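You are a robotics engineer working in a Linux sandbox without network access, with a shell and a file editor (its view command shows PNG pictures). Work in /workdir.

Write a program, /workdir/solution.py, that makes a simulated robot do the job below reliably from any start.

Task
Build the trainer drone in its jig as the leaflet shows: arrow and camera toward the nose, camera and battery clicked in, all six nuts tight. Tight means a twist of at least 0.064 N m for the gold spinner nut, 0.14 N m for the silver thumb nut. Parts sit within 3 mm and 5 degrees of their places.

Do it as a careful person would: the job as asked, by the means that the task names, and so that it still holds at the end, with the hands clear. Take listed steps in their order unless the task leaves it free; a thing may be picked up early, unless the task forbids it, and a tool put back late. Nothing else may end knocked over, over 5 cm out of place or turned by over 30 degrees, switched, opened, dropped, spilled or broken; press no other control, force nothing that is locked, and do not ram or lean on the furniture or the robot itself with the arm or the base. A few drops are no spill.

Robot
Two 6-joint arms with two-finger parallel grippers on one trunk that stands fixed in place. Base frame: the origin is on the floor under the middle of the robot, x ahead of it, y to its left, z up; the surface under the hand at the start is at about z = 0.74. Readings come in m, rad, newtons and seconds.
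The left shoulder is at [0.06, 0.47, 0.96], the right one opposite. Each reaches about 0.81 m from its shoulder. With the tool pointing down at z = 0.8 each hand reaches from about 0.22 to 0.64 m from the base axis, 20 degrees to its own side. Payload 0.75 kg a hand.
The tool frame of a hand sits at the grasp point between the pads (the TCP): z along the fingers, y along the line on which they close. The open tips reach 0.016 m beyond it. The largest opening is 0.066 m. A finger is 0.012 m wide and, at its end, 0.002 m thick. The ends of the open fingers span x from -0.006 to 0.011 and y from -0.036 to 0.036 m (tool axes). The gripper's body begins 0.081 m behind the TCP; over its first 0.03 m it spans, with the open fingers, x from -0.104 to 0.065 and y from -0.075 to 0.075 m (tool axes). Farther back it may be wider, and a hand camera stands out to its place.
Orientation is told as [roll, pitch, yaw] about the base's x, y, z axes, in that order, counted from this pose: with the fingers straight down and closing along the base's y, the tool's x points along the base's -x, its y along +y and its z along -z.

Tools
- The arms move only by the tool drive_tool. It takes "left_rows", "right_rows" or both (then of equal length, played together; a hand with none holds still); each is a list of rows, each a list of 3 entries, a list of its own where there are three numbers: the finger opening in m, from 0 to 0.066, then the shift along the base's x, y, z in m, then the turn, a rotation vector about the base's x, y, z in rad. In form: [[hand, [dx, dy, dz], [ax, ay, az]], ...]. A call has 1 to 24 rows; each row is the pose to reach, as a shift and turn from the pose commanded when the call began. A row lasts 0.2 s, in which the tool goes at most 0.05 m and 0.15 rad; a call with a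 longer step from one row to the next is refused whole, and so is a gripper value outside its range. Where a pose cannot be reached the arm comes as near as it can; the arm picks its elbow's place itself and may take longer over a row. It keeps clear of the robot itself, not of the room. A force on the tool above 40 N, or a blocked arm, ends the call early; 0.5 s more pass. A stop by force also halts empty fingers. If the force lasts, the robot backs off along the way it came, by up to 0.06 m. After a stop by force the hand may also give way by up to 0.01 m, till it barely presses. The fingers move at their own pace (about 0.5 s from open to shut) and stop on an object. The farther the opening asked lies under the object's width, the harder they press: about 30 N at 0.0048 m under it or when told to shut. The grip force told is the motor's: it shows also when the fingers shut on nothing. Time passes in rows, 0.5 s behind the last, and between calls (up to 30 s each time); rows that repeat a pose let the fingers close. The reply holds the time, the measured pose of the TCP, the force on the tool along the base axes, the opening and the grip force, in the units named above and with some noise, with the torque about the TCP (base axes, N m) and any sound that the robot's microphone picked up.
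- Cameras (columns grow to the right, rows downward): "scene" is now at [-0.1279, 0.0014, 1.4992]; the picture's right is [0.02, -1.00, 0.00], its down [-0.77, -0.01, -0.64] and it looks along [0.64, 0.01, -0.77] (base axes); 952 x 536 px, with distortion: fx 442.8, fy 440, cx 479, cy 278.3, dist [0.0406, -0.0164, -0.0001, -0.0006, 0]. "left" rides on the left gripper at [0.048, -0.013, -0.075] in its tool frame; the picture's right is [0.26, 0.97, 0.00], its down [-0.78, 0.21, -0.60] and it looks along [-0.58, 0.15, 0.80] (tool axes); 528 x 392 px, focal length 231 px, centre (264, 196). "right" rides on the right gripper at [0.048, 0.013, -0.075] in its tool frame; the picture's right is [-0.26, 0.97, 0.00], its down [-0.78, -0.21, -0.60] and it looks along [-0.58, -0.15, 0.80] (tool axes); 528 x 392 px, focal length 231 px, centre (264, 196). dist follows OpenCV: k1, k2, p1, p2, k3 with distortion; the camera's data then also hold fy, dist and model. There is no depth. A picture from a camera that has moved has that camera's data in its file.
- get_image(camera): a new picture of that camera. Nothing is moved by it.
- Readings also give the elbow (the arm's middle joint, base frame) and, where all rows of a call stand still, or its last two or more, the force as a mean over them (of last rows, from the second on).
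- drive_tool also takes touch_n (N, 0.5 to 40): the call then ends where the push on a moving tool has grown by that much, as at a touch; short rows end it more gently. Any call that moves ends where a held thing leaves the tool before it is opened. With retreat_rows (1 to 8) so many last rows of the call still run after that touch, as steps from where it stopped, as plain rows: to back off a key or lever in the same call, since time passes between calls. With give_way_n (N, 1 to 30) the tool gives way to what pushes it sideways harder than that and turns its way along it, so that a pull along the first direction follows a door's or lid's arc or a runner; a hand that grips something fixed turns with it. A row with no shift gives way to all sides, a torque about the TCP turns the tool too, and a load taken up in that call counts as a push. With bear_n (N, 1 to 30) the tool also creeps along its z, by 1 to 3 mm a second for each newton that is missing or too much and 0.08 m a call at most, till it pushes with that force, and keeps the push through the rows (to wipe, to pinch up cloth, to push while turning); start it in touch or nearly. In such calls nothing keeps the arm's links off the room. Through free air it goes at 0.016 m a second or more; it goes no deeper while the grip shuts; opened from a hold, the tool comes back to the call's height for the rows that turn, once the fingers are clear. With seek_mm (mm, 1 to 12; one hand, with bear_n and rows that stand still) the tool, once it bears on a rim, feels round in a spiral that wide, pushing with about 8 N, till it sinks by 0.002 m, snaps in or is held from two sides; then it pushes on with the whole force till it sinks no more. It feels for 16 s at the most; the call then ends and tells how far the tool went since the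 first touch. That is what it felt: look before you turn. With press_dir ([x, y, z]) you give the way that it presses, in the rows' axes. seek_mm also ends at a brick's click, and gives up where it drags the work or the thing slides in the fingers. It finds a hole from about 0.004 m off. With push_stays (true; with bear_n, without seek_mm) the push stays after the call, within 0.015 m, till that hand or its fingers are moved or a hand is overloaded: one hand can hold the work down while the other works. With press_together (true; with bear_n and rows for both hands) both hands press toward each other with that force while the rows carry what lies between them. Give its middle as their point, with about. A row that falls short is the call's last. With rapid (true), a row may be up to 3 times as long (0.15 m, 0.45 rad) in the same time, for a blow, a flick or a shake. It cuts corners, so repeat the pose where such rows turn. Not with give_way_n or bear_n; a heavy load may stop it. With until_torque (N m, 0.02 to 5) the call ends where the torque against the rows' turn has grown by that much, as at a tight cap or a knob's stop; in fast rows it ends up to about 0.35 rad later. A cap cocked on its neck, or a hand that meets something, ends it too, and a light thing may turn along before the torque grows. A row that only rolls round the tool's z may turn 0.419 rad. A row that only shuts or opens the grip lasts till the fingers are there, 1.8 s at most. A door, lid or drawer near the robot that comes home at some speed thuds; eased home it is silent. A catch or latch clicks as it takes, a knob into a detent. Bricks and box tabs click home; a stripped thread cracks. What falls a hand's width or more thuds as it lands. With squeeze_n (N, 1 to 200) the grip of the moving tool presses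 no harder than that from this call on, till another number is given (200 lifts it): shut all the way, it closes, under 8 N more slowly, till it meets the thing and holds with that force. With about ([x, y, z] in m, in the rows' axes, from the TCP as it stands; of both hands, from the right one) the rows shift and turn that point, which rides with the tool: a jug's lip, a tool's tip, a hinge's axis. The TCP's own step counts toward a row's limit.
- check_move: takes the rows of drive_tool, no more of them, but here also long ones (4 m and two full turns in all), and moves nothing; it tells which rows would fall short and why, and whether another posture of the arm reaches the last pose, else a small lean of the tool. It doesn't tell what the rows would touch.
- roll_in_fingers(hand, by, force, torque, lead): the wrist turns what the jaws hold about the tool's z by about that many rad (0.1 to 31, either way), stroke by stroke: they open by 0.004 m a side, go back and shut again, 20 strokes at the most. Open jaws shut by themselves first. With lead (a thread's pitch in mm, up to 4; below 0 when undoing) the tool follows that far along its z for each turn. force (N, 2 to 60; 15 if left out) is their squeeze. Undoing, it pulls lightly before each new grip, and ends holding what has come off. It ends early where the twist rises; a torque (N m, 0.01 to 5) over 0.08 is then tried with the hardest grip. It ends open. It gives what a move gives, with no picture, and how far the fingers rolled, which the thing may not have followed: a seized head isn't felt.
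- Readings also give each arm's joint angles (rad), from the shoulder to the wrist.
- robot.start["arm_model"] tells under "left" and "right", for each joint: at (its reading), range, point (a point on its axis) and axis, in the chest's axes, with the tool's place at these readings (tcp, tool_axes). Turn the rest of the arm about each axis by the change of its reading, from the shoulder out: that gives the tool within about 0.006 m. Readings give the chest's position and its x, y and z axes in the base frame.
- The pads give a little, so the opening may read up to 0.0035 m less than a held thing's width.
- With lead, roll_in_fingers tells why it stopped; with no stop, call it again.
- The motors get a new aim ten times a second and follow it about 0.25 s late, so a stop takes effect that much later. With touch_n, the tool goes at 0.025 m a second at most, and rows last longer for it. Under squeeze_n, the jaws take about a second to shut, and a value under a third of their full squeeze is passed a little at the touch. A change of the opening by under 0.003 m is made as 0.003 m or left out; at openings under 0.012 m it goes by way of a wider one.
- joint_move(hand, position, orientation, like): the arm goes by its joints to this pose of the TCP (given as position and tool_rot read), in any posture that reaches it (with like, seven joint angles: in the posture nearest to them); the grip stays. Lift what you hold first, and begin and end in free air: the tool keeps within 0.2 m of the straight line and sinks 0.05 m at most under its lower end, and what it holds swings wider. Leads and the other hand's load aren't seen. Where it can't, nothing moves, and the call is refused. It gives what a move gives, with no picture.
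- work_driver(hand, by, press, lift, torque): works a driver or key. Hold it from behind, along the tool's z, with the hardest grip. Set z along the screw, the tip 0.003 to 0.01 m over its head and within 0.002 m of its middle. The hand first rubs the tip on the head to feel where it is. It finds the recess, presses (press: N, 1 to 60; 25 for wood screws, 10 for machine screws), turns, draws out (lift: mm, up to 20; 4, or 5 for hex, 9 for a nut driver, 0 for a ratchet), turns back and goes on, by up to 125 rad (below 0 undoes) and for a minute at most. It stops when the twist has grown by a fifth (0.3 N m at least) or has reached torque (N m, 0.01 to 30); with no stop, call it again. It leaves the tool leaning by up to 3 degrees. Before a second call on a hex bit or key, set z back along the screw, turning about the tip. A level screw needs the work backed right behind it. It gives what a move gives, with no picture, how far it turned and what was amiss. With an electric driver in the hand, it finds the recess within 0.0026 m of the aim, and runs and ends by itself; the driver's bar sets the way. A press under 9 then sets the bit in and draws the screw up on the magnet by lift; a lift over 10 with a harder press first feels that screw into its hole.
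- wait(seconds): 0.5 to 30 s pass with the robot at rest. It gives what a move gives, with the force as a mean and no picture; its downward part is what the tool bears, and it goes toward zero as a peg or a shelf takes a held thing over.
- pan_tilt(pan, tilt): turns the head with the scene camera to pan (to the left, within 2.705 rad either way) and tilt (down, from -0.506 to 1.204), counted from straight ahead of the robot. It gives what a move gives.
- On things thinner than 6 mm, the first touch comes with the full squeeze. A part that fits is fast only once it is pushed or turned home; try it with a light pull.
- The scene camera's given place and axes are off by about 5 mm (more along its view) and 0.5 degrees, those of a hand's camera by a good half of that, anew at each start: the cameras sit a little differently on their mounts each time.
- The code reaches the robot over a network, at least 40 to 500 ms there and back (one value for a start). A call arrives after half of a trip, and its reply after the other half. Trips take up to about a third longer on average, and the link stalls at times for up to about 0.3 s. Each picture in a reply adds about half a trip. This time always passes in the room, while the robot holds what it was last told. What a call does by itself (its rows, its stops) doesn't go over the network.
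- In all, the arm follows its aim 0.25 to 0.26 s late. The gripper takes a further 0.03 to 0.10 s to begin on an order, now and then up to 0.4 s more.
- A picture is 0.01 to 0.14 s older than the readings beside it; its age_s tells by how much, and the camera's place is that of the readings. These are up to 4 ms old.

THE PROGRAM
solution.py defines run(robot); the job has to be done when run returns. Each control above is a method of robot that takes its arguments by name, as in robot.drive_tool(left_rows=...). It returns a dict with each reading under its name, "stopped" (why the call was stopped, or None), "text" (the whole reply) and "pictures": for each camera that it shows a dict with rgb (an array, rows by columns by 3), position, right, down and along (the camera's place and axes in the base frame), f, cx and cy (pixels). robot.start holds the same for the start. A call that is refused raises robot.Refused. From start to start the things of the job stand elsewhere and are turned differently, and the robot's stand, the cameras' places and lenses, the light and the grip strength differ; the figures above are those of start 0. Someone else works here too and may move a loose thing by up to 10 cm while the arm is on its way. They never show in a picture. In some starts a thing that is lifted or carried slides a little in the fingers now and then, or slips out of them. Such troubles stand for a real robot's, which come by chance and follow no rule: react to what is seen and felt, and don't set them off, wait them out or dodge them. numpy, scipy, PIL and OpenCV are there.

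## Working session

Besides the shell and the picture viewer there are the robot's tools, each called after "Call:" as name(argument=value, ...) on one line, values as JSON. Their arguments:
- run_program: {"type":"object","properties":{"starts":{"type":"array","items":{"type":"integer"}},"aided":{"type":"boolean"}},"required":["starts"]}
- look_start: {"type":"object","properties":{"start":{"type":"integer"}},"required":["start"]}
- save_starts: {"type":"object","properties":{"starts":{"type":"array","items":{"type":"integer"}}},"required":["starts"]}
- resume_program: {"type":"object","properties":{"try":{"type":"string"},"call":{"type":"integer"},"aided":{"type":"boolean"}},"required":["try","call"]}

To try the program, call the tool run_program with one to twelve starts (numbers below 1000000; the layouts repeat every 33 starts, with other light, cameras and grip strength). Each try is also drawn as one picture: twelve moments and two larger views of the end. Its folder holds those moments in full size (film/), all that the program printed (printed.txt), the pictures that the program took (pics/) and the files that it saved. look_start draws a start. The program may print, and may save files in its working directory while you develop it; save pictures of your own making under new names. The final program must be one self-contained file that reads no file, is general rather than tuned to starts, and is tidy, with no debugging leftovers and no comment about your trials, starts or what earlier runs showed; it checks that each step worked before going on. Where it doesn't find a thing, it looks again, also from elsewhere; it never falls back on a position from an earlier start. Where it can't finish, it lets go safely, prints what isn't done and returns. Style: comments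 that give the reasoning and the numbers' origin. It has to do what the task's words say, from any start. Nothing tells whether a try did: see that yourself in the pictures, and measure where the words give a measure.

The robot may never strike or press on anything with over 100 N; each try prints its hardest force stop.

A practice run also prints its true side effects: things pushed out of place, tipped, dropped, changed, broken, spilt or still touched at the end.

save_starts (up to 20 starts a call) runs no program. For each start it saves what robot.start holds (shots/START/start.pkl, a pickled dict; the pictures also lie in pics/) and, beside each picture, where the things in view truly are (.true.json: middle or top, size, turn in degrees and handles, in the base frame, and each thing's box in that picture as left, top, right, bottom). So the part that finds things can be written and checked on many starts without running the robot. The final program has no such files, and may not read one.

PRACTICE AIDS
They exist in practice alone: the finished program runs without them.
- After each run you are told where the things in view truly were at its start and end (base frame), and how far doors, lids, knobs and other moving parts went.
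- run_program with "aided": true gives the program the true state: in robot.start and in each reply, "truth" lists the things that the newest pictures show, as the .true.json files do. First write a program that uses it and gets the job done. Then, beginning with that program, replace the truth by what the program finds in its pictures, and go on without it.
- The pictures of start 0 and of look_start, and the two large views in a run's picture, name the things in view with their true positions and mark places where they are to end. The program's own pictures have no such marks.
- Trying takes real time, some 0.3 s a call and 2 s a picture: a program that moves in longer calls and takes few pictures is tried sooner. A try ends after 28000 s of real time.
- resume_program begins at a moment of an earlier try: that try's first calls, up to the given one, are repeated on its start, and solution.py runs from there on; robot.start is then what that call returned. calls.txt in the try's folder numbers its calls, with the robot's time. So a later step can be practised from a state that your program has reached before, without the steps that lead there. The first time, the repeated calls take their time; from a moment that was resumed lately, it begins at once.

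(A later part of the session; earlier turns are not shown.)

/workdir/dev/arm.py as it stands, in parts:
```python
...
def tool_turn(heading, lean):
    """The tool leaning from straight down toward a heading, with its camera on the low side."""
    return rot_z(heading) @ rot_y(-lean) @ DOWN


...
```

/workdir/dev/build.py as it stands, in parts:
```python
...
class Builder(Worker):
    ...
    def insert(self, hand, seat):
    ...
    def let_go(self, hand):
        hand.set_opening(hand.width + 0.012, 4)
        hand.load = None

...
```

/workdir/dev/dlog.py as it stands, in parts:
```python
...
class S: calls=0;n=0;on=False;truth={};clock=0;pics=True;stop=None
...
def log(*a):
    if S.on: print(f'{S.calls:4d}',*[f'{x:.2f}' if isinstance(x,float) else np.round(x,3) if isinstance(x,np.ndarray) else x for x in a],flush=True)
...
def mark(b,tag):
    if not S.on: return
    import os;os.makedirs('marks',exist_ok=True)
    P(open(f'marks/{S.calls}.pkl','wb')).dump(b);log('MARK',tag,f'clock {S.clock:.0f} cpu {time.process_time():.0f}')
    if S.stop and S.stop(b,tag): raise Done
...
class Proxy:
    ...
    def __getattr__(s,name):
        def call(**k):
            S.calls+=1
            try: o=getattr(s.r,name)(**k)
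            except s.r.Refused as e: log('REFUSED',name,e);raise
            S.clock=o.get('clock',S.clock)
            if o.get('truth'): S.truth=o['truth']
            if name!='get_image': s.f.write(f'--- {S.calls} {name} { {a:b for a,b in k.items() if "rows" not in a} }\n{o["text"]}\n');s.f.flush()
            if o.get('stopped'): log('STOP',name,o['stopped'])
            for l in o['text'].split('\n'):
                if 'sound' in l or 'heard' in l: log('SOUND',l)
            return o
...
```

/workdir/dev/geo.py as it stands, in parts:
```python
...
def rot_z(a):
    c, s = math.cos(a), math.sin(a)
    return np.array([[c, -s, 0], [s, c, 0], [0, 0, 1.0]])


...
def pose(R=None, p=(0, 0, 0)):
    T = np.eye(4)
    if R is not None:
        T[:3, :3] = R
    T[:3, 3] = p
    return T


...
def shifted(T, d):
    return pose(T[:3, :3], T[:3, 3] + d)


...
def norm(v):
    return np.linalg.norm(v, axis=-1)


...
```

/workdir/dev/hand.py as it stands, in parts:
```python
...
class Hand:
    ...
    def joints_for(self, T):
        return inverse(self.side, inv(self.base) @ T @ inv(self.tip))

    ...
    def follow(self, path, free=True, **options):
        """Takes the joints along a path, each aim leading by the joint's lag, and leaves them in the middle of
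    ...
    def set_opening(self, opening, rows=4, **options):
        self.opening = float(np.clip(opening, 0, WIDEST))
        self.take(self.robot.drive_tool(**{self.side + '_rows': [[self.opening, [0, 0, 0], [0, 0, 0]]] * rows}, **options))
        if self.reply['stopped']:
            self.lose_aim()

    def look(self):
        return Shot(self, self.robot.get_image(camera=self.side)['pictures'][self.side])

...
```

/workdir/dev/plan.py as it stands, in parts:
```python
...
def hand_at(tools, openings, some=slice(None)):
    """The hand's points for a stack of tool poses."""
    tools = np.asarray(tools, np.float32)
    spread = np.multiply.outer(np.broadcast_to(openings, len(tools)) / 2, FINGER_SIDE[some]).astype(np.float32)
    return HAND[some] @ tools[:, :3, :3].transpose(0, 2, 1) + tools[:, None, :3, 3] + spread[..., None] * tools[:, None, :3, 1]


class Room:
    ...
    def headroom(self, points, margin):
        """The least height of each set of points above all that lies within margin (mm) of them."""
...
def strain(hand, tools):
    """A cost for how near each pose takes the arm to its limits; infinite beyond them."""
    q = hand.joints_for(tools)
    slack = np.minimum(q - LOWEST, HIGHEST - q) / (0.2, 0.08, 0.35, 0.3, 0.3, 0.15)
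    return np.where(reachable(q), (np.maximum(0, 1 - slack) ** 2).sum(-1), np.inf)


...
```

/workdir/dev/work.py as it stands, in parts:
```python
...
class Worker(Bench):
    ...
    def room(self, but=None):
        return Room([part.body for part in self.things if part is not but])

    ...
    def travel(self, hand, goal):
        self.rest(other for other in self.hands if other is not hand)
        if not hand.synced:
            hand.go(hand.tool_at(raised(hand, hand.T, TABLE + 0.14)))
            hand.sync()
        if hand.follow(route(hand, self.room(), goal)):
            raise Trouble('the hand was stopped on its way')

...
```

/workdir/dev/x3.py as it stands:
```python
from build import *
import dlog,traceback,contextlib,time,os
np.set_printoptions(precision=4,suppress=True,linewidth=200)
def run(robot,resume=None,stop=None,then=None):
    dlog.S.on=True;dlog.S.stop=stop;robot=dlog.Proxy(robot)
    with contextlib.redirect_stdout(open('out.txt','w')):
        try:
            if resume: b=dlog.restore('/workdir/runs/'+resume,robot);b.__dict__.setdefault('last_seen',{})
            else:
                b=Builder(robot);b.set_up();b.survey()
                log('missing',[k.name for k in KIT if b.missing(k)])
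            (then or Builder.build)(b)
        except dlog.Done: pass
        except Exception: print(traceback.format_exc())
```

View /workdir/tmp/m.png

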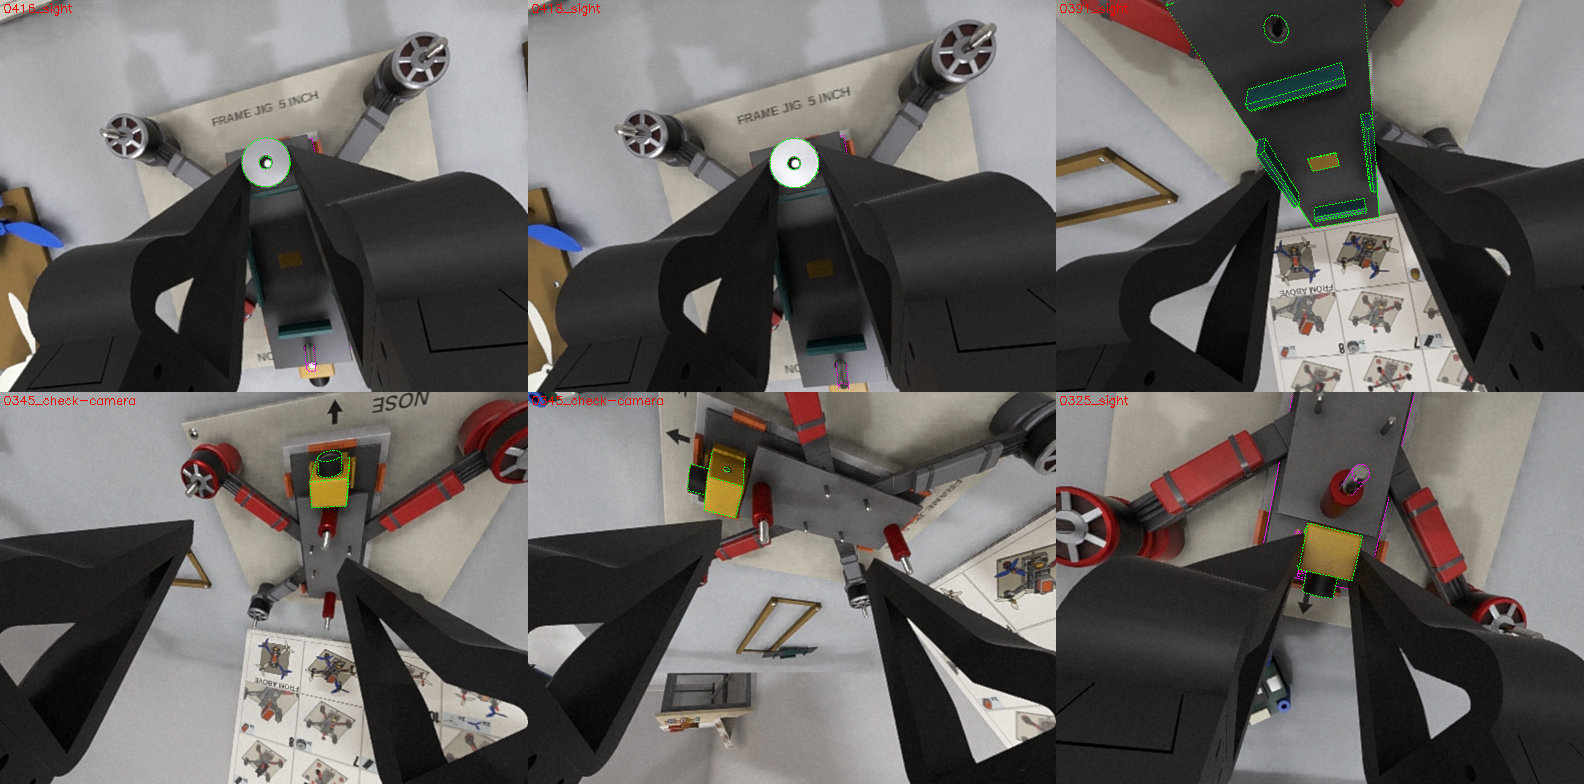

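```bash
cd /workdir; cat > dev/x4.py <<'E'
from build import *
import dlog
def strokes(hands,room,kind,seat,height,width):
    angles=np.radians(np.arange(200,-200,-4));best=(0,)
    for hand in hands:
        for lean in np.radians(np.arange(-42,57,6)):
          for head in (0,math.pi):
            R=tool_turn(head,lean);hold=pose(R,height*UP-R@PAD)
            tools=np.array([pose(rot_z(a),seat[:3,3])@hold for a in angles]);q=hand.joints_for(tools)
            ok=strain(hand,tools)<1.0
            k=np.flatnonzero(ok);ok[k]=(room.headroom(hand_at(tools[k],width+.006),1)>0)&(room.headroom(hand_at(tools[k],width),1)>0)
            run=0
            for i in range(len(angles)):
                run=0 if not ok[i] else run+1 if run and abs(q[i]-q[i-1]).max()<.2 else 1
                if run>best[0]: best=(run,hand,math.degrees(lean),tools[i-run+1:i+1])
    return best
def nut(b,hand,seat,name):
    hand.look();t=[t for t in dlog.S.truth if name in t['name'] and norm(np.array(t['centre'][:2])-seat[:2,3])<.02]
    return t and (t[0]['centre'],t[0]['yaw'],t[0]['tilt'])
def screw(b,hand,kind,seat,height,width,name,N,squeeze=None):
    n,h,lean,tools=strokes([hand],b.room(),kind,seat,height,width);log('strokes',n*4-4,h.side,lean)
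    hand.opening=width+.008;b.travel(hand,tools[0]);q=hand.joints_for(tools);log(q[0],q[-1]);log(nut(b,hand,seat,name))
    q=q[np.r_[np.arange(0,len(q)-1,2),len(q)-1]]
    for k in range(N):
        hand.set_opening(0,3,**({'squeeze_n':squeeze(k)} if squeeze else {}));w=hand.width
        hand.follow(q[1:],free=False);e=(hand.q-q[-1])*1e3;r=hand.reply;tq=np.array(r[hand.side+'_ft_torque']);f=np.array(r[hand.side+'_wrist_force']);g=r[hand.side+'_grip_force']
        hand.set_opening(width+.007,3);x=nut(b,hand,seat,name)
        log(k,w*1e3,g,e.round(0),tq,f,x);hand.follow(q[-2::-1],free=False)
        if k%5==4: mark(b,'stroke')
def first(b):
    hand=b.move.hand;seat=b.move.goal;b.let_go(hand);hand.go(shifted(hand.T,.03*UP));log(nut(b,hand,seat,'thumb'))
    screw(b,hand,THUMB_NUT,seat,.0115,.0196,'thumb',30,lambda k:10)
E
cat > solution.py <<'E'
import sys;sys.path.insert(0,'/workdir/dev')
import x3,x4
def run(robot): x3.run(robot,'014_start0/marks/418.pkl',then=x4.first)
E
sed -i "s/if 'sound' in l or 'heard' in l/if 'heard' in l/" dev/dlog.py; python -c "import solution"
```

```text
(no output)
```

Call:
resume_program(try="014_start0", call=418, aided=true)

```text
start 0: the program ran to its end; ended at 1232 s after 156 calls; force stops 2, the hardest at 40 N; side effects: tq top is still touched; picture: runs/015_start0/film.png
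truly, at the start (base frame, m): bottom plate middle [0.665, -0.165, 0.767], turned -176.0 degrees; red motor arm middle [0.364, -0.246, 0.76], turned -1.0 degrees; red motor arm middle [0.363, -0.144, 0.76], turned 82.0 degrees; grey motor arm middle [0.422, -0.346, 0.76], turned 76.0 degrees; grey motor arm middle [0.367, -0.516, 0.76], turned 72.0 degrees; clamp plate middle [0.533, -0.26, 0.765], turned -58.0 degrees; autopilot board middle [0.345, -0.029, 0.748], turned -146.0 degrees; battery plate middle [0.642, -0.459, 0.751], turned -84.0 degrees; white propeller middle [0.454, 0.327, 0.764], turned 0.0 degrees; blue propeller middle [0.586, 0.329, 0.764], turned 0.0 degrees; white propeller middle [0.454, 0.191, 0.764], turned 0.0 degrees; blue propeller middle [0.573, 0.205, 0.75], turned 6.0 degrees; yellow camera middle [0.354, 0.054, 0.751], turned 157.0 degrees; silver thumb nut middle [0.408, 0.092, 0.746], turned 147.0 degrees; silver thumb nut middle [0.523, 0.429, 0.746], turned -35.0 degrees; trainer battery middle [0.323, -0.381, 0.756], turned 45.0 degrees
truly, at the end (base frame, m): bottom plate middle [0.493, -0.05, 0.791], turned -90.0 degrees; red motor arm middle [0.453, -0.103, 0.787], turned -134.0 degrees; red motor arm middle [0.454, 0.004, 0.787], turned 132.0 degrees; grey motor arm middle [0.559, 0.001, 0.787], turned 43.0 degrees; grey motor arm middle [0.557, -0.104, 0.787], turned -46.0 degrees; clamp plate middle [0.505, -0.05, 0.787], turned -90.0 degrees; autopilot board middle [0.505, -0.051, 0.783], turned -90.0 degrees; battery plate middle [0.504, -0.05, 0.808], turned -91.0 degrees; white propeller middle [0.454, 0.327, 0.764], turned 0.0 degrees; blue propeller middle [0.586, 0.329, 0.764], turned 0.0 degrees; white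 propeller middle [0.454, 0.191, 0.764], turned 0.0 degrees; blue propeller middle [0.573, 0.205, 0.75], turned 6.0 degrees; yellow camera middle [0.426, -0.05, 0.781], turned -90.0 degrees; silver thumb nut middle [0.557, -0.05, 0.813], turned -152.0 degrees; silver thumb nut middle [0.523, 0.429, 0.746], turned -35.0 degrees; trainer battery middle [0.323, -0.381, 0.756], turned 45.0 degrees
```

```bash
cd /workdir; cat runs/015_start0/out.txt
```

```text
 421 ([0.557, -0.05, 0.817], 131.0, 0)
 421 strokes 60 right 36.00
 423 [ 0.693  0.797  1.241  0.091  0.483 -0.142] [ 0.882  1.086  0.671 -0.617  1.184  1.342]
 424 ([0.557, -0.05, 0.817], 131.0, 0)
 428 0 19.30 8.10 [-0. -7. 12. -6. -5.  7.] [-0.21 -0.03 -0.15] [15.8 21.1 -0.2] ([0.557, -0.05, 0.817], 72.0, 0)
 433 1 18.50 8.30 [-2. -4.  7. -3. -2.  7.] [-0.25  0.21 -0.16] [17.  22.9  0.7] ([0.557, -0.05, 0.817], 10.0, 0)
 438 2 19.30 8.90 [-2. -9. 14. -3. -6. 10.] [ 0.34 -0.31  0.27] [ -5.4 -10.   -0.9] ([0.557, -0.05, 0.817], -49.0, 0)
 443 3 19.30 8.20 [-2. -8. 15. -5. -9. 10.] [-0.24  0.25 -0.22] [18.3 23.3  0.2] ([0.557, -0.05, 0.817], -109.0, 0)
 448 4 18.50 8.50 [ -1. -12.  27.  -7. -17.  14.] [-0.2   0.28 -0.21] [17.6 24.3  0.1] ([0.557, -0.05, 0.816], -172.0, 0)
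 449 MARK stroke clock 984 cpu 1
 453 5 19.30 8.90 [-1. -6. 15. -4. -8. 10.] [-0.17  0.27 -0.23] [21.  25.5  0.5] ([0.557, -0.05, 0.816], 130.0, 0)
 458 6 19.30 8.40 [-1. -6. 10. -4. -1.  9.] [ 0.35 -0.31  0.27] [-4.3 -9.3  0.6] ([0.557, -0.05, 0.816], 70.0, 0)
 463 7 18.20 8.40 [-1. -6. 11. -4. -3.  8.] [-0.24  0.11 -0.13] [17.1 20.8 -0.5] ([0.557, -0.05, 0.816], 8.0, 0)
 468 8 19.30 8.30 [-1. -4.  9. -2. -3.  6.] [-0.31  0.31 -0.27] [19.3 24.7 -0.4] ([0.557, -0.05, 0.816], -50.0, 0)
 473 9 19.30 7.80 [-2. -3.  8. -5. -6.  6.] [-0.25  0.24 -0.27] [19.3 25.  -0.1] ([0.557, -0.05, 0.816], -111.0, 0)
 474 MARK stroke clock 1034 cpu 1
 478 10 18.20 9.20 [-0. -1.  6. -5.  1.  8.] [0.08 0.02 0.05] [14.4 18.2  0.2] ([0.557, -0.05, 0.816], -172.0, 0)
 483 11 19.30 9.00 [-1. -1. -2.  1.  2.  2.] [ 0.22 -0.03  0.13] [4.1 4.2 0.9] ([0.558, -0.049, 0.816], 136.0, 0)
 488 12 19.30 8.30 [-2.  0. -1. -2.  3.  6.] [ 0.35 -0.31  0.26] [-3.7 -6.9 -0.5] ([0.557, -0.05, 0.815], 75.0, 0)
 493 13 18.80 8.90 [-1. -4. 13. -7. -9. 10.] [-0.33  0.18 -0.27] [19.7 23.6 -0.9] ([0.557, -0.05, 0.815], 14.0, 0)
 498 14 18.80 8.80 [-2. -8. 15.  1. -7.  6.] [ 0.03  0.1  -0.04] [10.3 11.4 -0.3] ([0.557, -0.05, 0.815], -39.0, 0)
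 499 MARK stroke clock 1084 cpu 1
 503 15 19.30 8.10 [ -2. -10.  14.   1.  -5.   6.] [ 0.3  -0.23  0.21] [-10.8 -15.8   0.1] ([0.557, -0.05, 0.815], -97.0, 0)
 508 16 19.30 8.40 [ -1. -15.  32.  -9. -19.  17.] [-0.19  0.2  -0.22] [20.5 25.4 -0.2] ([0.557, -0.05, 0.815], -156.0, 0)
 513 17 18.20 8.30 [-1. -4. 13. -7. -7. 10.] [-0.26  0.23 -0.27] [18.5 24.5  0.4] ([0.557, -0.05, 0.815], 142.0, 0)
 518 18 19.30 9.10 [-1. -9. 19. -3. -7. 14.] [ 0.15 -0.09  0.09] [ 4.7  2.8 -3.7] ([0.557, -0.05, 0.815], 85.0, 0)
 523 19 19.30 7.20 [-2. -4.  7. -4. -3.  5.] [ 0.16 -0.2   0.2 ] [13.4 13.7 -0.3] ([0.557, -0.05, 0.814], 26.0, 0)
 524 MARK stroke clock 1134 cpu 1
 528 20 18.50 8.30 [-2. -3.  2. -0.  1.  2.] [ 0.31 -0.28  0.3 ] [-2.9 -5.   0. ] ([0.557, -0.05, 0.814], -37.0, 0)
 533 21 19.30 8.90 [ 0. -2.  4. -1. -0.  9.] [-0.3   0.24 -0.25] [19.5 24.1  0. ] ([0.557, -0.05, 0.814], -84.0, 0)
 538 22 19.30 8.60 [-1. -3.  4.  0. -1.  4.] [-0.21  0.25 -0.2 ] [19.6 23.9  2. ] ([0.557, -0.05, 0.814], -129.0, 0)
 543 23 19.30 8.60 [-2. -4.  5.  3. -1.  5.] [-0.2   0.18 -0.16] [12.8 14.2  0. ] ([0.557, -0.05, 0.814], 173.0, 0)
 548 24 19.30 8.70 [-2. -4.  8.  2. -3.  2.] [-0.29  0.04 -0.15] [ 8.  10.2 -0.4] ([0.557, -0.05, 0.814], 113.0, 0)
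 549 MARK stroke clock 1183 cpu 2
 553 25 18.20 8.60 [-3. -8. 13. -0. -7.  5.] [-0.06 -0.03 -0.07] [13.4 15.5  0.5] ([0.557, -0.05, 0.814], 52.0, 0)
 558 26 19.30 8.40 [-1. -8. 14. -7. -7. 10.] [ 0.25 -0.25  0.25] [-1.2 -2.4  0.1] ([0.557, -0.05, 0.814], 6.0, 0)
 563 27 19.30 8.30 [-2. -1.  0. -2.  2.  5.] [ 0.07 -0.08  0.1 ] [ 2.4  2.1 -1. ] ([0.557, -0.05, 0.814], -39.0, 0)
 568 28 19.30 8.40 [-0. -5. 13. -4. -7.  9.] [-0.27  0.23 -0.26] [19.4 24.7  0.1] ([0.557, -0.05, 0.813], -93.0, 0)
 573 29 19.30 7.90 [-2. -9. 11. -2. -2.  8.] [ 0.32 -0.3   0.23] [ -9.8 -15.4  -1.9] ([0.557, -0.05, 0.813], -152.0, 0)
 574 MARK stroke clock 1232 cpu 2
```

```bash
cd /workdir; python - <<'E'
s=open('dev/x4.py').read()
s=s.replace("log(k,w*1e3,g,e.round(0),tq,f,x)","log(k,w*1e3,g,e.round(0),'tz',round(float(tq@z),3),f,x)").replace("g=r[hand.side+'_grip_force']","g=r[hand.side+'_grip_force'];z=hand.reading[:3,2]")
s+='''
def second(b):
    hand=b.move.hand;seat=b.move.goal;hand.go(shifted(hand.T,.03*UP))
    screw(b,hand,THUMB_NUT,seat,.0115,.0196,'thumb',34,lambda k:10 if k<22 else 15 if k<25 else 20 if k<28 else 25 if k<31 else 200)
'''
open('dev/x4.py','w').write(s)
E
cat > solution.py <<'E'
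import sys;sys.path.insert(0,'/workdir/dev')
import x3,x4
def run(robot): x3.run(robot,'015_start0/marks/574.pkl',then=x4.second)
E
```

```text
(no output)
```

Call:
resume_program(try="015_start0", call=574, aided=true)

```text
start 0: the program ran to its end; ended at 1571 s after 173 calls; force stops 0; side effects: tq top is still touched; picture: runs/016_start0/film.png
truly, at the start (base frame, m): bottom plate middle [0.665, -0.165, 0.767], turned -176.0 degrees; red motor arm middle [0.364, -0.246, 0.76], turned -1.0 degrees; red motor arm middle [0.363, -0.144, 0.76], turned 82.0 degrees; grey motor arm middle [0.422, -0.346, 0.76], turned 76.0 degrees; grey motor arm middle [0.367, -0.516, 0.76], turned 72.0 degrees; clamp plate middle [0.533, -0.26, 0.765], turned -58.0 degrees; autopilot board middle [0.345, -0.029, 0.748], turned -146.0 degrees; battery plate middle [0.642, -0.459, 0.751], turned -84.0 degrees; white propeller middle [0.454, 0.327, 0.764], turned 0.0 degrees; blue propeller middle [0.586, 0.329, 0.764], turned 0.0 degrees; white propeller middle [0.454, 0.191, 0.764], turned 0.0 degrees; blue propeller middle [0.573, 0.205, 0.75], turned 6.0 degrees; yellow camera middle [0.354, 0.054, 0.751], turned 157.0 degrees; silver thumb nut middle [0.408, 0.092, 0.746], turned 147.0 degrees; silver thumb nut middle [0.523, 0.429, 0.746], turned -35.0 degrees; trainer battery middle [0.323, -0.381, 0.756], turned 45.0 degrees
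truly, at the end (base frame, m): bottom plate middle [0.493, -0.05, 0.791], turned -90.0 degrees; red motor arm middle [0.453, -0.104, 0.788], turned -134.0 degrees; red motor arm middle [0.453, 0.004, 0.788], turned 133.0 degrees; grey motor arm middle [0.558, 0.002, 0.788], turned 45.0 degrees; grey motor arm middle [0.557, -0.103, 0.788], turned -45.0 degrees; clamp plate middle [0.505, -0.05, 0.789], turned -90.0 degrees; autopilot board middle [0.505, -0.05, 0.785], turned -90.0 degrees; battery plate middle [0.506, -0.05, 0.81], turned -90.0 degrees; white propeller middle [0.454, 0.327, 0.764], turned 0.0 degrees; blue propeller middle [0.586, 0.329, 0.764], turned 0.0 degrees; white propeller middle [0.454, 0.191, 0.764], turned 0.0 degrees; blue propeller middle [0.573, 0.205, 0.75], turned 6.0 degrees; yellow camera middle [0.426, -0.05, 0.781], turned -90.0 degrees; silver thumb nut middle [0.557, -0.05, 0.812], turned -4.0 degrees; silver thumb nut middle [0.523, 0.429, 0.746], turned -35.0 degrees; trainer battery middle [0.323, -0.381, 0.756], turned 45.0 degrees
```

```bash
cd /workdir; cat runs/016_start0/out.txt; cat runs/016_start0/printed.txt | tail -5 | cut -c1-300
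```

```text
 575 strokes 60 right 36.00
 576 [ 0.693  0.797  1.241  0.091  0.483 -0.142] [ 0.882  1.086  0.671 -0.617  1.184  1.342]
 577 ([0.557, -0.05, 0.813], -152.0, 0)
 581 0 18.50 8.20 [ -2. -11.  22.  -5. -14.  12.] tz -0.01 [20.2 25.1 -0.1] ([0.557, -0.05, 0.813], 143.0, 0)
 586 1 19.30 8.20 [ -3. -13.  17.   2.  -5.   6.] tz 0.03 [7.3 9.1 0.8] ([0.557, -0.05, 0.813], 96.0, 0)
 591 2 19.30 8.80 [ 0. -9. 16.  1. -4.  7.] tz 0.05 [ -9.1 -13.4   0. ] ([0.557, -0.05, 0.813], 51.0, 0)
 596 3 19.30 7.90 [-2. -2.  0.  4.  2.  0.] tz -0.06 [ 8.9 14.7  3.2] ([0.557, -0.05, 0.813], 6.0, 0)
 601 4 19.30 8.70 [ 1. -4.  7. -1. -1.  6.] tz 0.01 [ -9.1 -13.4  -0.7] ([0.557, -0.05, 0.813], -41.0, 0)
 602 MARK stroke clock 1287 cpu 1
 606 5 19.30 7.80 [ 1. -1.  2. -9.  2. 11.] tz -0.01 [ 9.1 10.8  0.3] ([0.557, -0.05, 0.813], -84.0, 0)
 611 6 19.30 8.70 [-1. -6. 10. -6. -5.  8.] tz 0.03 [ 3.7  2.5 -0.2] ([0.557, -0.05, 0.813], -129.0, 0)
 616 7 19.00 8.40 [-3. -6.  5.  3.  1.  3.] tz 0.02 [-12.2 -17.6   0.2] ([0.557, -0.05, 0.812], -174.0, 0)
 621 8 19.30 8.40 [-1. -5.  9. -1. -2.  5.] tz 0.01 [ 7.5  9.3 -0.8] ([0.557, -0.05, 0.812], 141.0, 0)
 626 9 19.30 8.10 [-0. -1.  2. -1.  2.  6.] tz -0.03 [14.1 19.7  2.9] ([0.557, -0.05, 0.812], 96.0, 0)
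 627 MARK stroke clock 1336 cpu 1
 631 10 19.30 8.10 [-1. -7. 16. -0. -7.  8.] tz 0.03 [ 8.9 10.1  0.2] ([0.557, -0.05, 0.812], 51.0, 0)
 636 11 19.00 8.30 [ -2. -10.  17.  -1.  -8.   8.] tz -0.01 [13.2 17.5 -0.7] ([0.557, -0.05, 0.812], 6.0, 0)
 641 12 19.00 8.30 [-1. -9. 16. -7. -8. 16.] tz -0.04 [19.4 23.8  1.3] ([0.557, -0.05, 0.812], -39.0, 0)
 646 13 19.00 9.10 [-1. -7. 13. -3. -5.  5.] tz -0.01 [6.6 8.1 0. ] ([0.557, -0.05, 0.812], -83.0, 0)
 651 14 19.00 8.80 [-1. -7. 13. -9. -7. 12.] tz -0.07 [20.5 24.2 -0.2] ([0.557, -0.05, 0.812], -128.0, 0)
 652 MARK stroke clock 1385 cpu 1
 656 15 19.00 8.40 [-2. -5.  6.  0. -0. -2.] tz -0.16 [ 0.2 -1.1 -0.4] ([0.557, -0.05, 0.812], -171.0, 0)
 661 16 19.00 12.00 [-1. -8. 12. -3. -3.  6.] tz 0.01 [-3.2 -6.7  0.3] ([0.557, -0.05, 0.812], 164.0, 0)
 666 17 18.80 9.10 [ -1. -11.  22.  -8. -11.   9.] tz -0.03 [19.4 22.5  1.8] ([0.557, -0.05, 0.812], 151.0, 0)
 671 18 18.20 7.90 [-3. -9. 14. -4. -9. 12.] tz 0.01 [17.6 21.1  0.7] ([0.557, -0.05, 0.812], 133.0, 0)
 676 19 19.30 7.60 [-1. -3.  5. -1. -0.  8.] tz 0.05 [ 0.7  0.9 -0.2] ([0.557, -0.05, 0.812], 132.0, 0)
 677 MARK stroke clock 1435 cpu 1
 681 20 19.30 8.60 [-2. -9. 14.  0. -5.  8.] tz 0.00 [10.3 14.1 -0.2] ([0.557, -0.05, 0.812], 130.0, 0)
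 686 21 19.30 9.00 [ -2. -14.  23.   1. -10.   9.] tz 0.01 [-0.3 -1.2 -0.3] ([0.557, -0.05, 0.812], 129.0, 0)
 691 22 19.00 15.30 [ -1. -10.  17.  -7.  -8.   8.] tz -0.10 [18.5 22.3  1.6] ([0.557, -0.05, 0.812], 105.0, 0)
 696 23 18.20 12.20 [ -2. -15.  23.  -1. -10.   2.] tz -0.16 [ -7.7 -12.   -0.9] ([0.557, -0.05, 0.812], 99.0, 0)
 701 24 18.80 14.20 [-3. -2. -4.  5.  6. -1.] tz 0.00 [-10.4 -16.5   0.2] ([0.557, -0.05, 0.812], 94.0, 0)
 702 MARK stroke clock 1485 cpu 2
 706 25 19.00 19.20 [-0. -3.  5. -7.  1.  2.] tz -0.12 [19.1 25.4 -0.3] ([0.557, -0.05, 0.812], 64.0, 0)
 711 26 17.90 15.40 [ -1. -15.  28.  -7. -16.   6.] tz -0.12 [19.3 23.7  0.2] ([0.557, -0.05, 0.812], 55.0, 0)
 716 27 18.50 16.20 [ -3. -16.  25.   1. -11.   3.] tz -0.12 [11.6 12.2  0.1] ([0.557, -0.05, 0.812], 54.0, 0)
 721 28 18.50 22.60 [-1. -6.  9. -6. -4.  9.] tz 0.04 [17.5 23.1  1.9] ([0.557, -0.05, 0.812], 46.0, 0)
 726 29 18.80 21.50 [ -3. -13.  19.  -1.  -8.  10.] tz -0.01 [-11.1 -16.6   0.7] ([0.557, -0.05, 0.812], 43.0, 0)
 727 MARK stroke clock 1533 cpu 2
 731 30 18.80 22.60 [ -2. -12.  19.  -0. -10.   6.] tz -0.02 [10.9 14.9  0.5] ([0.557, -0.05, 0.812], 40.0, 0)
 736 31 18.80 30.30 [ -2. -15.  19.  -0.  -5.  -4.] tz -0.18 [-16.7 -23.3  -0.3] ([0.557, -0.05, 0.812], 13.0, 0)
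 741 32 17.90 30.30 [-1. -7. 10. -3. -3. 15.] tz 0.07 [19.4 25.  -0.3] ([0.557, -0.05, 0.812], 2.0, 0)
 746 33 18.80 30.10 [ -2. -11.  20.  -9. -11.  15.] tz -0.02 [20.5 25.4  0.2] ([0.557, -0.05, 0.812], -4.0, 0)
```

View /workdir/runs/016_start0/film.png

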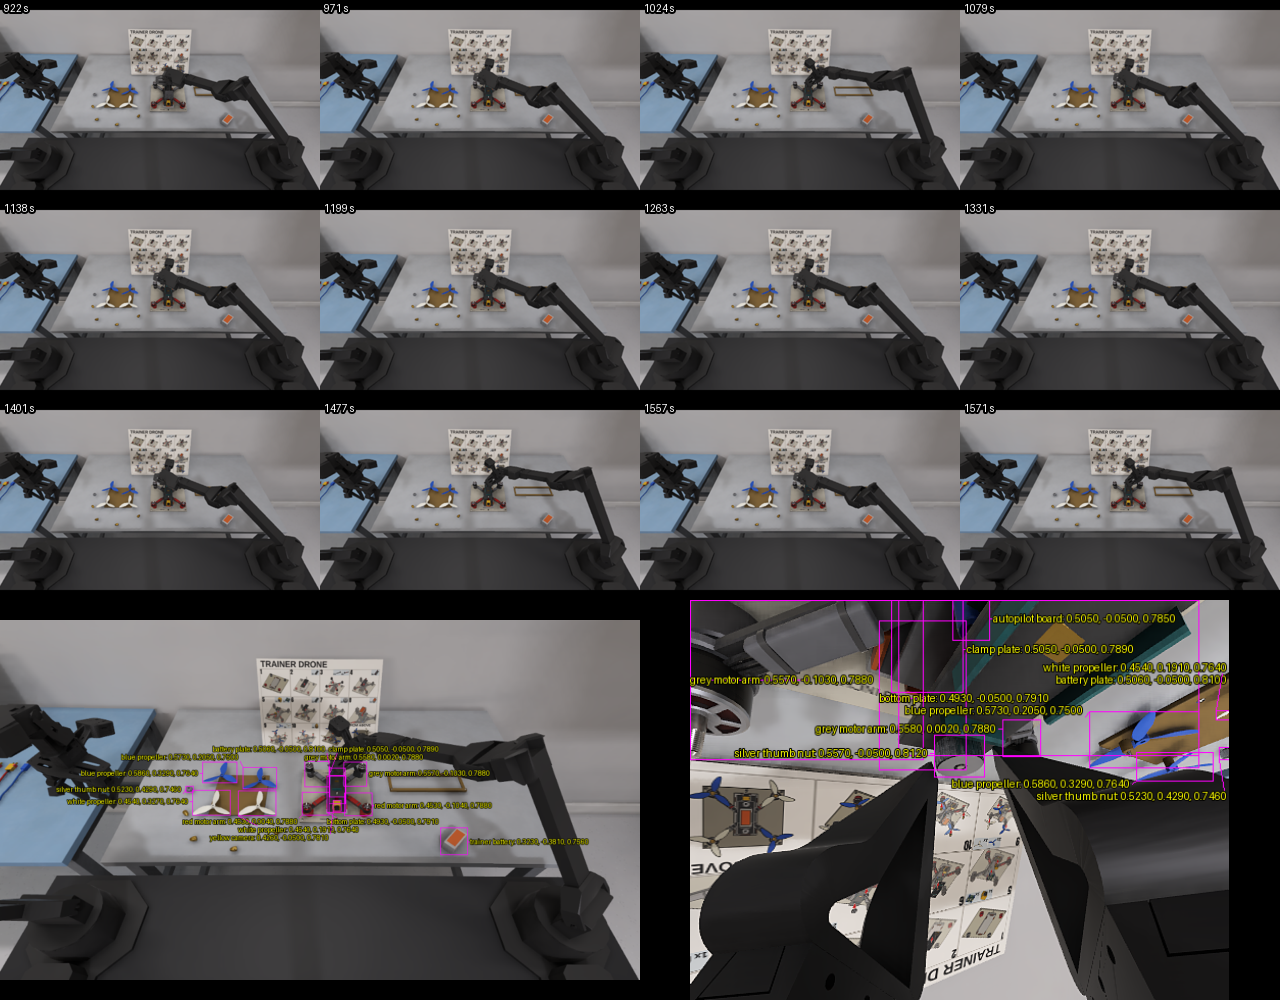

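```bash
cd /workdir; wc -l dev/*.py; cat solution.py; ls runs | tail -30
```

```text
    54 dev/arm.py
   187 dev/bench.py
   154 dev/build.py
   122 dev/calib.py
    62 dev/dbg.py
    48 dev/dlog.py
    45 dev/ex.py
   113 dev/find.py
    78 dev/geo.py
   217 dev/hand.py
    28 dev/kin.py
    62 dev/paints.py
   224 dev/parts.py
   270 dev/plan.py
    79 dev/pm.py
    94 dev/shape.py
   190 dev/view.py
   165 dev/work.py
    60 dev/x1.py
    26 dev/x2.py
    14 dev/x3.py
    36 dev/x4.py
  2328 total
import sys;sys.path.insert(0,'/workdir/dev')
import x3,x4
def run(robot): x3.run(robot,'015_start0/marks/574.pkl',then=x4.second)
003_start0
004_start0
005_start0
006_start0
007_start0
007_start1
008_start0
009_start1
010_start0
010_start2
010_start3
010_start4
010_start5
010_start6
010_start7
010_start8
011_start0
012_start0
013_start0
014_start0
015_start0
016_start0
```

```bash
cd /workdir/dev; cat geo.py shape.py paints.py
```

```text
import copy
import math

import cv2
import numpy as np
from scipy.spatial.transform import Rotation

from dlog import log, note, mark, show  #D
MM = 0.001
UP = np.array([0.0, 0.0, 1.0])


def rot_x(a):
    c, s = math.cos(a), math.sin(a)
    return np.array([[1.0, 0, 0], [0, c, -s], [0, s, c]])


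def rot_y(a):
    c, s = math.cos(a), math.sin(a)
    return np.array([[c, 0, s], [0, 1.0, 0], [-s, 0, c]])


def rot_z(a):
    c, s = math.cos(a), math.sin(a)
    return np.array([[c, -s, 0], [s, c, 0], [0, 0, 1.0]])


def rot(vector):
    return cv2.Rodrigues(np.array(vector, float))[0]


def turn_of(R):
    return Rotation.from_matrix(R[:3, :3]).as_rotvec()


def pose(R=None, p=(0, 0, 0)):
    T = np.eye(4)
    if R is not None:
        T[:3, :3] = R
    T[:3, 3] = p
    return T


def inv(T):
    return pose(T[:3, :3].T, -T[:3, :3].T @ T[:3, 3])


def apply(T, points):
    return np.asarray(points) @ T[:3, :3].T + T[:3, 3]


def shifted(T, d):
    return pose(T[:3, :3], T[:3, 3] + d)


def turned(T, R, centre):
    """T turned by R about a point, both given in T's parent frame."""
    return pose(R @ T[:3, :3], R @ (T[:3, 3] - centre) + centre)


def yaw_of(T):
    return math.atan2(T[1, 0] - T[0, 1], T[0, 0] + T[1, 1])


def tilt_of(T):
    return math.acos(min(1.0, max(-1.0, T[2, 2])))


def wrap(a, period=2 * math.pi):
    return (a + period / 2) % period - period / 2


def norm(v):
    return np.linalg.norm(v, axis=-1)


def unit(v):
    return v / np.maximum(norm(v), 1e-12)[..., None]
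from geo import *
#--
SIDES = 20


def loft(low, high, paint, smooth=False):
    """A convex solid between two anticlockwise rings of corners, given in mm."""
    return np.array(low, float) * MM, np.array(high, float) * MM, paint, smooth


def prism(outline, z0, z1, paint):
    return loft([(x, y, z0) for x, y in outline], [(x, y, z1) for x, y in outline], paint)


def box(x0, x1, y0, y1, z0, z1, paint):
    x0, x1, y0, y1 = min(x0, x1), max(x0, x1), min(y0, y1), max(y0, y1)
    return prism([(x0, y0), (x1, y0), (x1, y1), (x0, y1)], z0, z1, paint)


def rod(x, y, z0, z1, r, paint, top=None, sides=SIDES):
    """A cylinder or, with another radius at the top, a cone. Its flats straddle the true circle."""
    a = np.arange(sides) * 2 * math.pi / sides
    k = 2 / (1 + math.cos(math.pi / sides))
    low, high = ([(x + k * q * math.cos(t), y + k * q * math.sin(t), z) for t in a]
                 for q, z in ((r, z0), (top or r, z1)))
    return loft(low, high, paint, True)


def wall(inner, outer, half, z0, z1, bevel, paint, mid=0.0):
    """A locating wall across +x whose inner top edge is bevelled into a lead-in."""
    s = math.copysign(1, outer - inner)
    section = [(inner, z0), (outer, z0), (outer, z1), (inner + s * bevel, z1), (inner, z1 - bevel)][::int(s)]
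    return loft([(x, mid + half, z) for x, z in section], [(x, mid - half, z) for x, z in section], paint)


def moved(solids, T):
    return [(apply(T, low), apply(T, high), paint, smooth) for low, high, paint, smooth in solids]


def spun(solids, degrees):
    return moved(solids, pose(rot_z(math.radians(degrees))))


class Shape:
    """Convex solids, laid out in flat arrays for ray casting and for listing their edges."""

    def __init__(self, solids):
        self.solids = solids
        self.paint = np.array([s[2] for s in solids])
        self.normals = np.zeros((len(solids), SIDES + 2, 3))
        self.offsets = np.ones((len(solids), SIDES + 2))
        edges, balls = [], []
        for i, (low, high, _, smooth) in enumerate(solids):
            n = len(low)
            low2, high2 = np.roll(low, -1, 0), np.roll(high, -1, 0)
            side = unit(np.cross(high2 - low, high - low2))
            below, above = -unit(np.cross(low, low2).sum(0)), unit(np.cross(high, high2).sum(0))
            self.normals[i, :n + 2] = np.vstack([side, below, above])
            corners = np.vstack([low, high])
            self.offsets[i, :n + 2] = (corners @ self.normals[i, :n + 2].T).max(0)
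            middle = (corners.min(0) + corners.max(0)) / 2
            balls.append([*middle, norm(corners - middle).max()])
            for a, b, other, sharp in ((low, low2, below, 1), (high, high2, above, 1),
                                       (low, high, np.roll(side, 1, 0), not smooth)):
                edges.append(np.hstack([a, b, side, np.broadcast_to(other, (n, 3)), np.tile([sharp, i], (n, 1))]))
        edges, self.balls = np.vstack(edges), np.array(balls)
        self.a, self.b, self.n1, self.n2 = (edges[:, k:k + 3] for k in (0, 3, 6, 9))
        self.sharp, self.owner = edges[:, 12] > 0, edges[:, 13].astype(int)
        self.low, self.high = self.a.min(0), np.maximum(self.a, self.b).max(0)
        self.middle = (self.low + self.high) / 2
        self.radius = norm(self.high - self.middle)
        # Some 60 points spread through the solids, each solid getting a share by its surface.
        share = np.cumsum([np.prod(np.sort(np.ptp(np.vstack(s[:2]), axis=0))[1:]) for s in solids])
        chance = np.random.default_rng(0)
        corners = [np.vstack(solids[i][:2]) for i in np.searchsorted(share, (np.arange(60) + 0.5) / 60 * share[-1])]
        self.core = np.array([chance.dirichlet(np.full(len(c), 1.5 / len(c))) @ c for c in corners])

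    def cast(self, origin, rays):
        """How far each unit ray gets before it meets a solid, and which solid that is (-1: none)."""
        to = self.balls[:, :3] - origin
        ray, solid = np.nonzero((to ** 2).sum(1) - (rays @ to.T) ** 2 < self.balls[:, 3] ** 2)
        slope = np.einsum('pkj,pj->pk', self.normals[solid], rays[ray])
        slope[slope == 0] = 1e-12
        t = (self.offsets - self.normals @ origin)[solid] / slope
        enter, leave = np.where(slope < 0, t, 0).max(1), np.where(slope > 0, t, np.inf).min(1)
        order = np.flatnonzero(enter < leave)
        order = order[np.argsort(-enter[order])]
        far, which = np.full(len(rays), np.inf), np.full(len(rays), -1)
        far[ray[order]], which[ray[order]] = enter[order], solid[order]
        return far, which

    def distance(self, points):
        """The distance of each point from the nearest solid, a little short near corners."""
        return (np.einsum('skj,pj->psk', self.normals, points) - self.offsets).max(2).min(1)
from geo import *
#--
# Each paint: its colour where the bare table is (1, 1, 1), and the range of brightness that shade and gloss give it.
PAINTS = []


def paint(r, g, b, darkest, brightest):
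    PAINTS.append((r, g, b, darkest, brightest))
    return len(PAINTS) - 1


UNKNOWN = paint(1.00, 1.00, 1.00, 0.00, 9.00)
BEIGE = paint(1.12, 1.07, 0.97, 0.45, 1.35)
GREY = paint(1.06, 1.04, 1.02, 0.45, 1.35)
ORANGE = paint(1.25, 0.55, 0.28, 0.35, 0.95)
RED = paint(1.08, 0.26, 0.28, 0.14, 0.80)
CRIMSON = paint(0.75, 0.22, 0.22, 0.05, 0.90)
COPPER = paint(0.30, 0.22, 0.22, 0.03, 0.45)
SLATE = paint(0.40, 0.40, 0.42, 0.20, 0.70)
CARBON = paint(0.42, 0.41, 0.41, 0.15, 0.62)
CLAMP = paint(0.62, 0.61, 0.61, 0.25, 1.00)
STEEL = paint(1.00, 0.98, 0.95, 0.10, 1.70)
BLACK = paint(0.15, 0.15, 0.15, 0.00, 0.35)
YELLOW = paint(1.05, 0.72, 0.16, 0.30, 1.00)
GOLD = paint(0.85, 0.58, 0.15, 0.20, 1.20)
WOOD = paint(0.75, 0.55, 0.26, 0.12, 0.70)
TEAL = paint(0.22, 0.50, 0.52, 0.15, 0.65)
GREEN = paint(0.18, 0.32, 0.24, 0.10, 0.60)
BLUE = paint(0.28, 0.48, 1.10, 0.30, 0.85)
WHITE = paint(1.35, 1.33, 1.26, 0.90, 1.70)
PAPER = paint(1.20, 1.17, 1.13, 0.85, 1.50)
CREAM = paint(1.20, 1.15, 0.98, 0.70, 1.50)
SILVER = paint(0.95, 0.95, 0.98, 0.40, 1.60)
FINGER = paint(0.25, 0.25, 0.25, 0.00, 0.45)
PAINTS = np.array(PAINTS)


def tone(colour):
    """Brightness, and two colour differences that hardly change with it."""
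    r, g, b = colour[..., 0], colour[..., 1], colour[..., 2]
    light = (r + g + b) / 3
    return light, (r - b) / (light + 0.1), (g - (r + b) / 2) / (light + 0.1)


LIGHT, WARM, LEAF = tone(PAINTS[:, :3])
SCATTER = 0.08 + 0.3 * np.hypot(WARM, LEAF)
SCATTER[UNKNOWN] = 99.0
# An edge between two faces of one paint is faint; on the curved parts it is only a seam of the model.
CONTRAST = 1 - 0.7 * np.eye(len(PAINTS))
CONTRAST[(BLUE, WHITE, GOLD, FINGER), (BLUE, WHITE, GOLD, FINGER)] = 0


def likeness(colour, paints):
    """From 1 where a colour could be that paint to 0 where it could not."""
    light, warm, leaf = tone(colour)
    beyond = np.maximum(0, np.maximum(PAINTS[paints, 3] - light, light - PAINTS[paints, 4]))
    return np.exp(-0.5 * (((warm - WARM[paints]) ** 2 + (leaf - LEAF[paints]) ** 2) / SCATTER[paints] ** 2
                          + (beyond / 0.12) ** 2))


def suits(colour, paints):
    return 0.2 + 0.8 * likeness(colour, paints)
```

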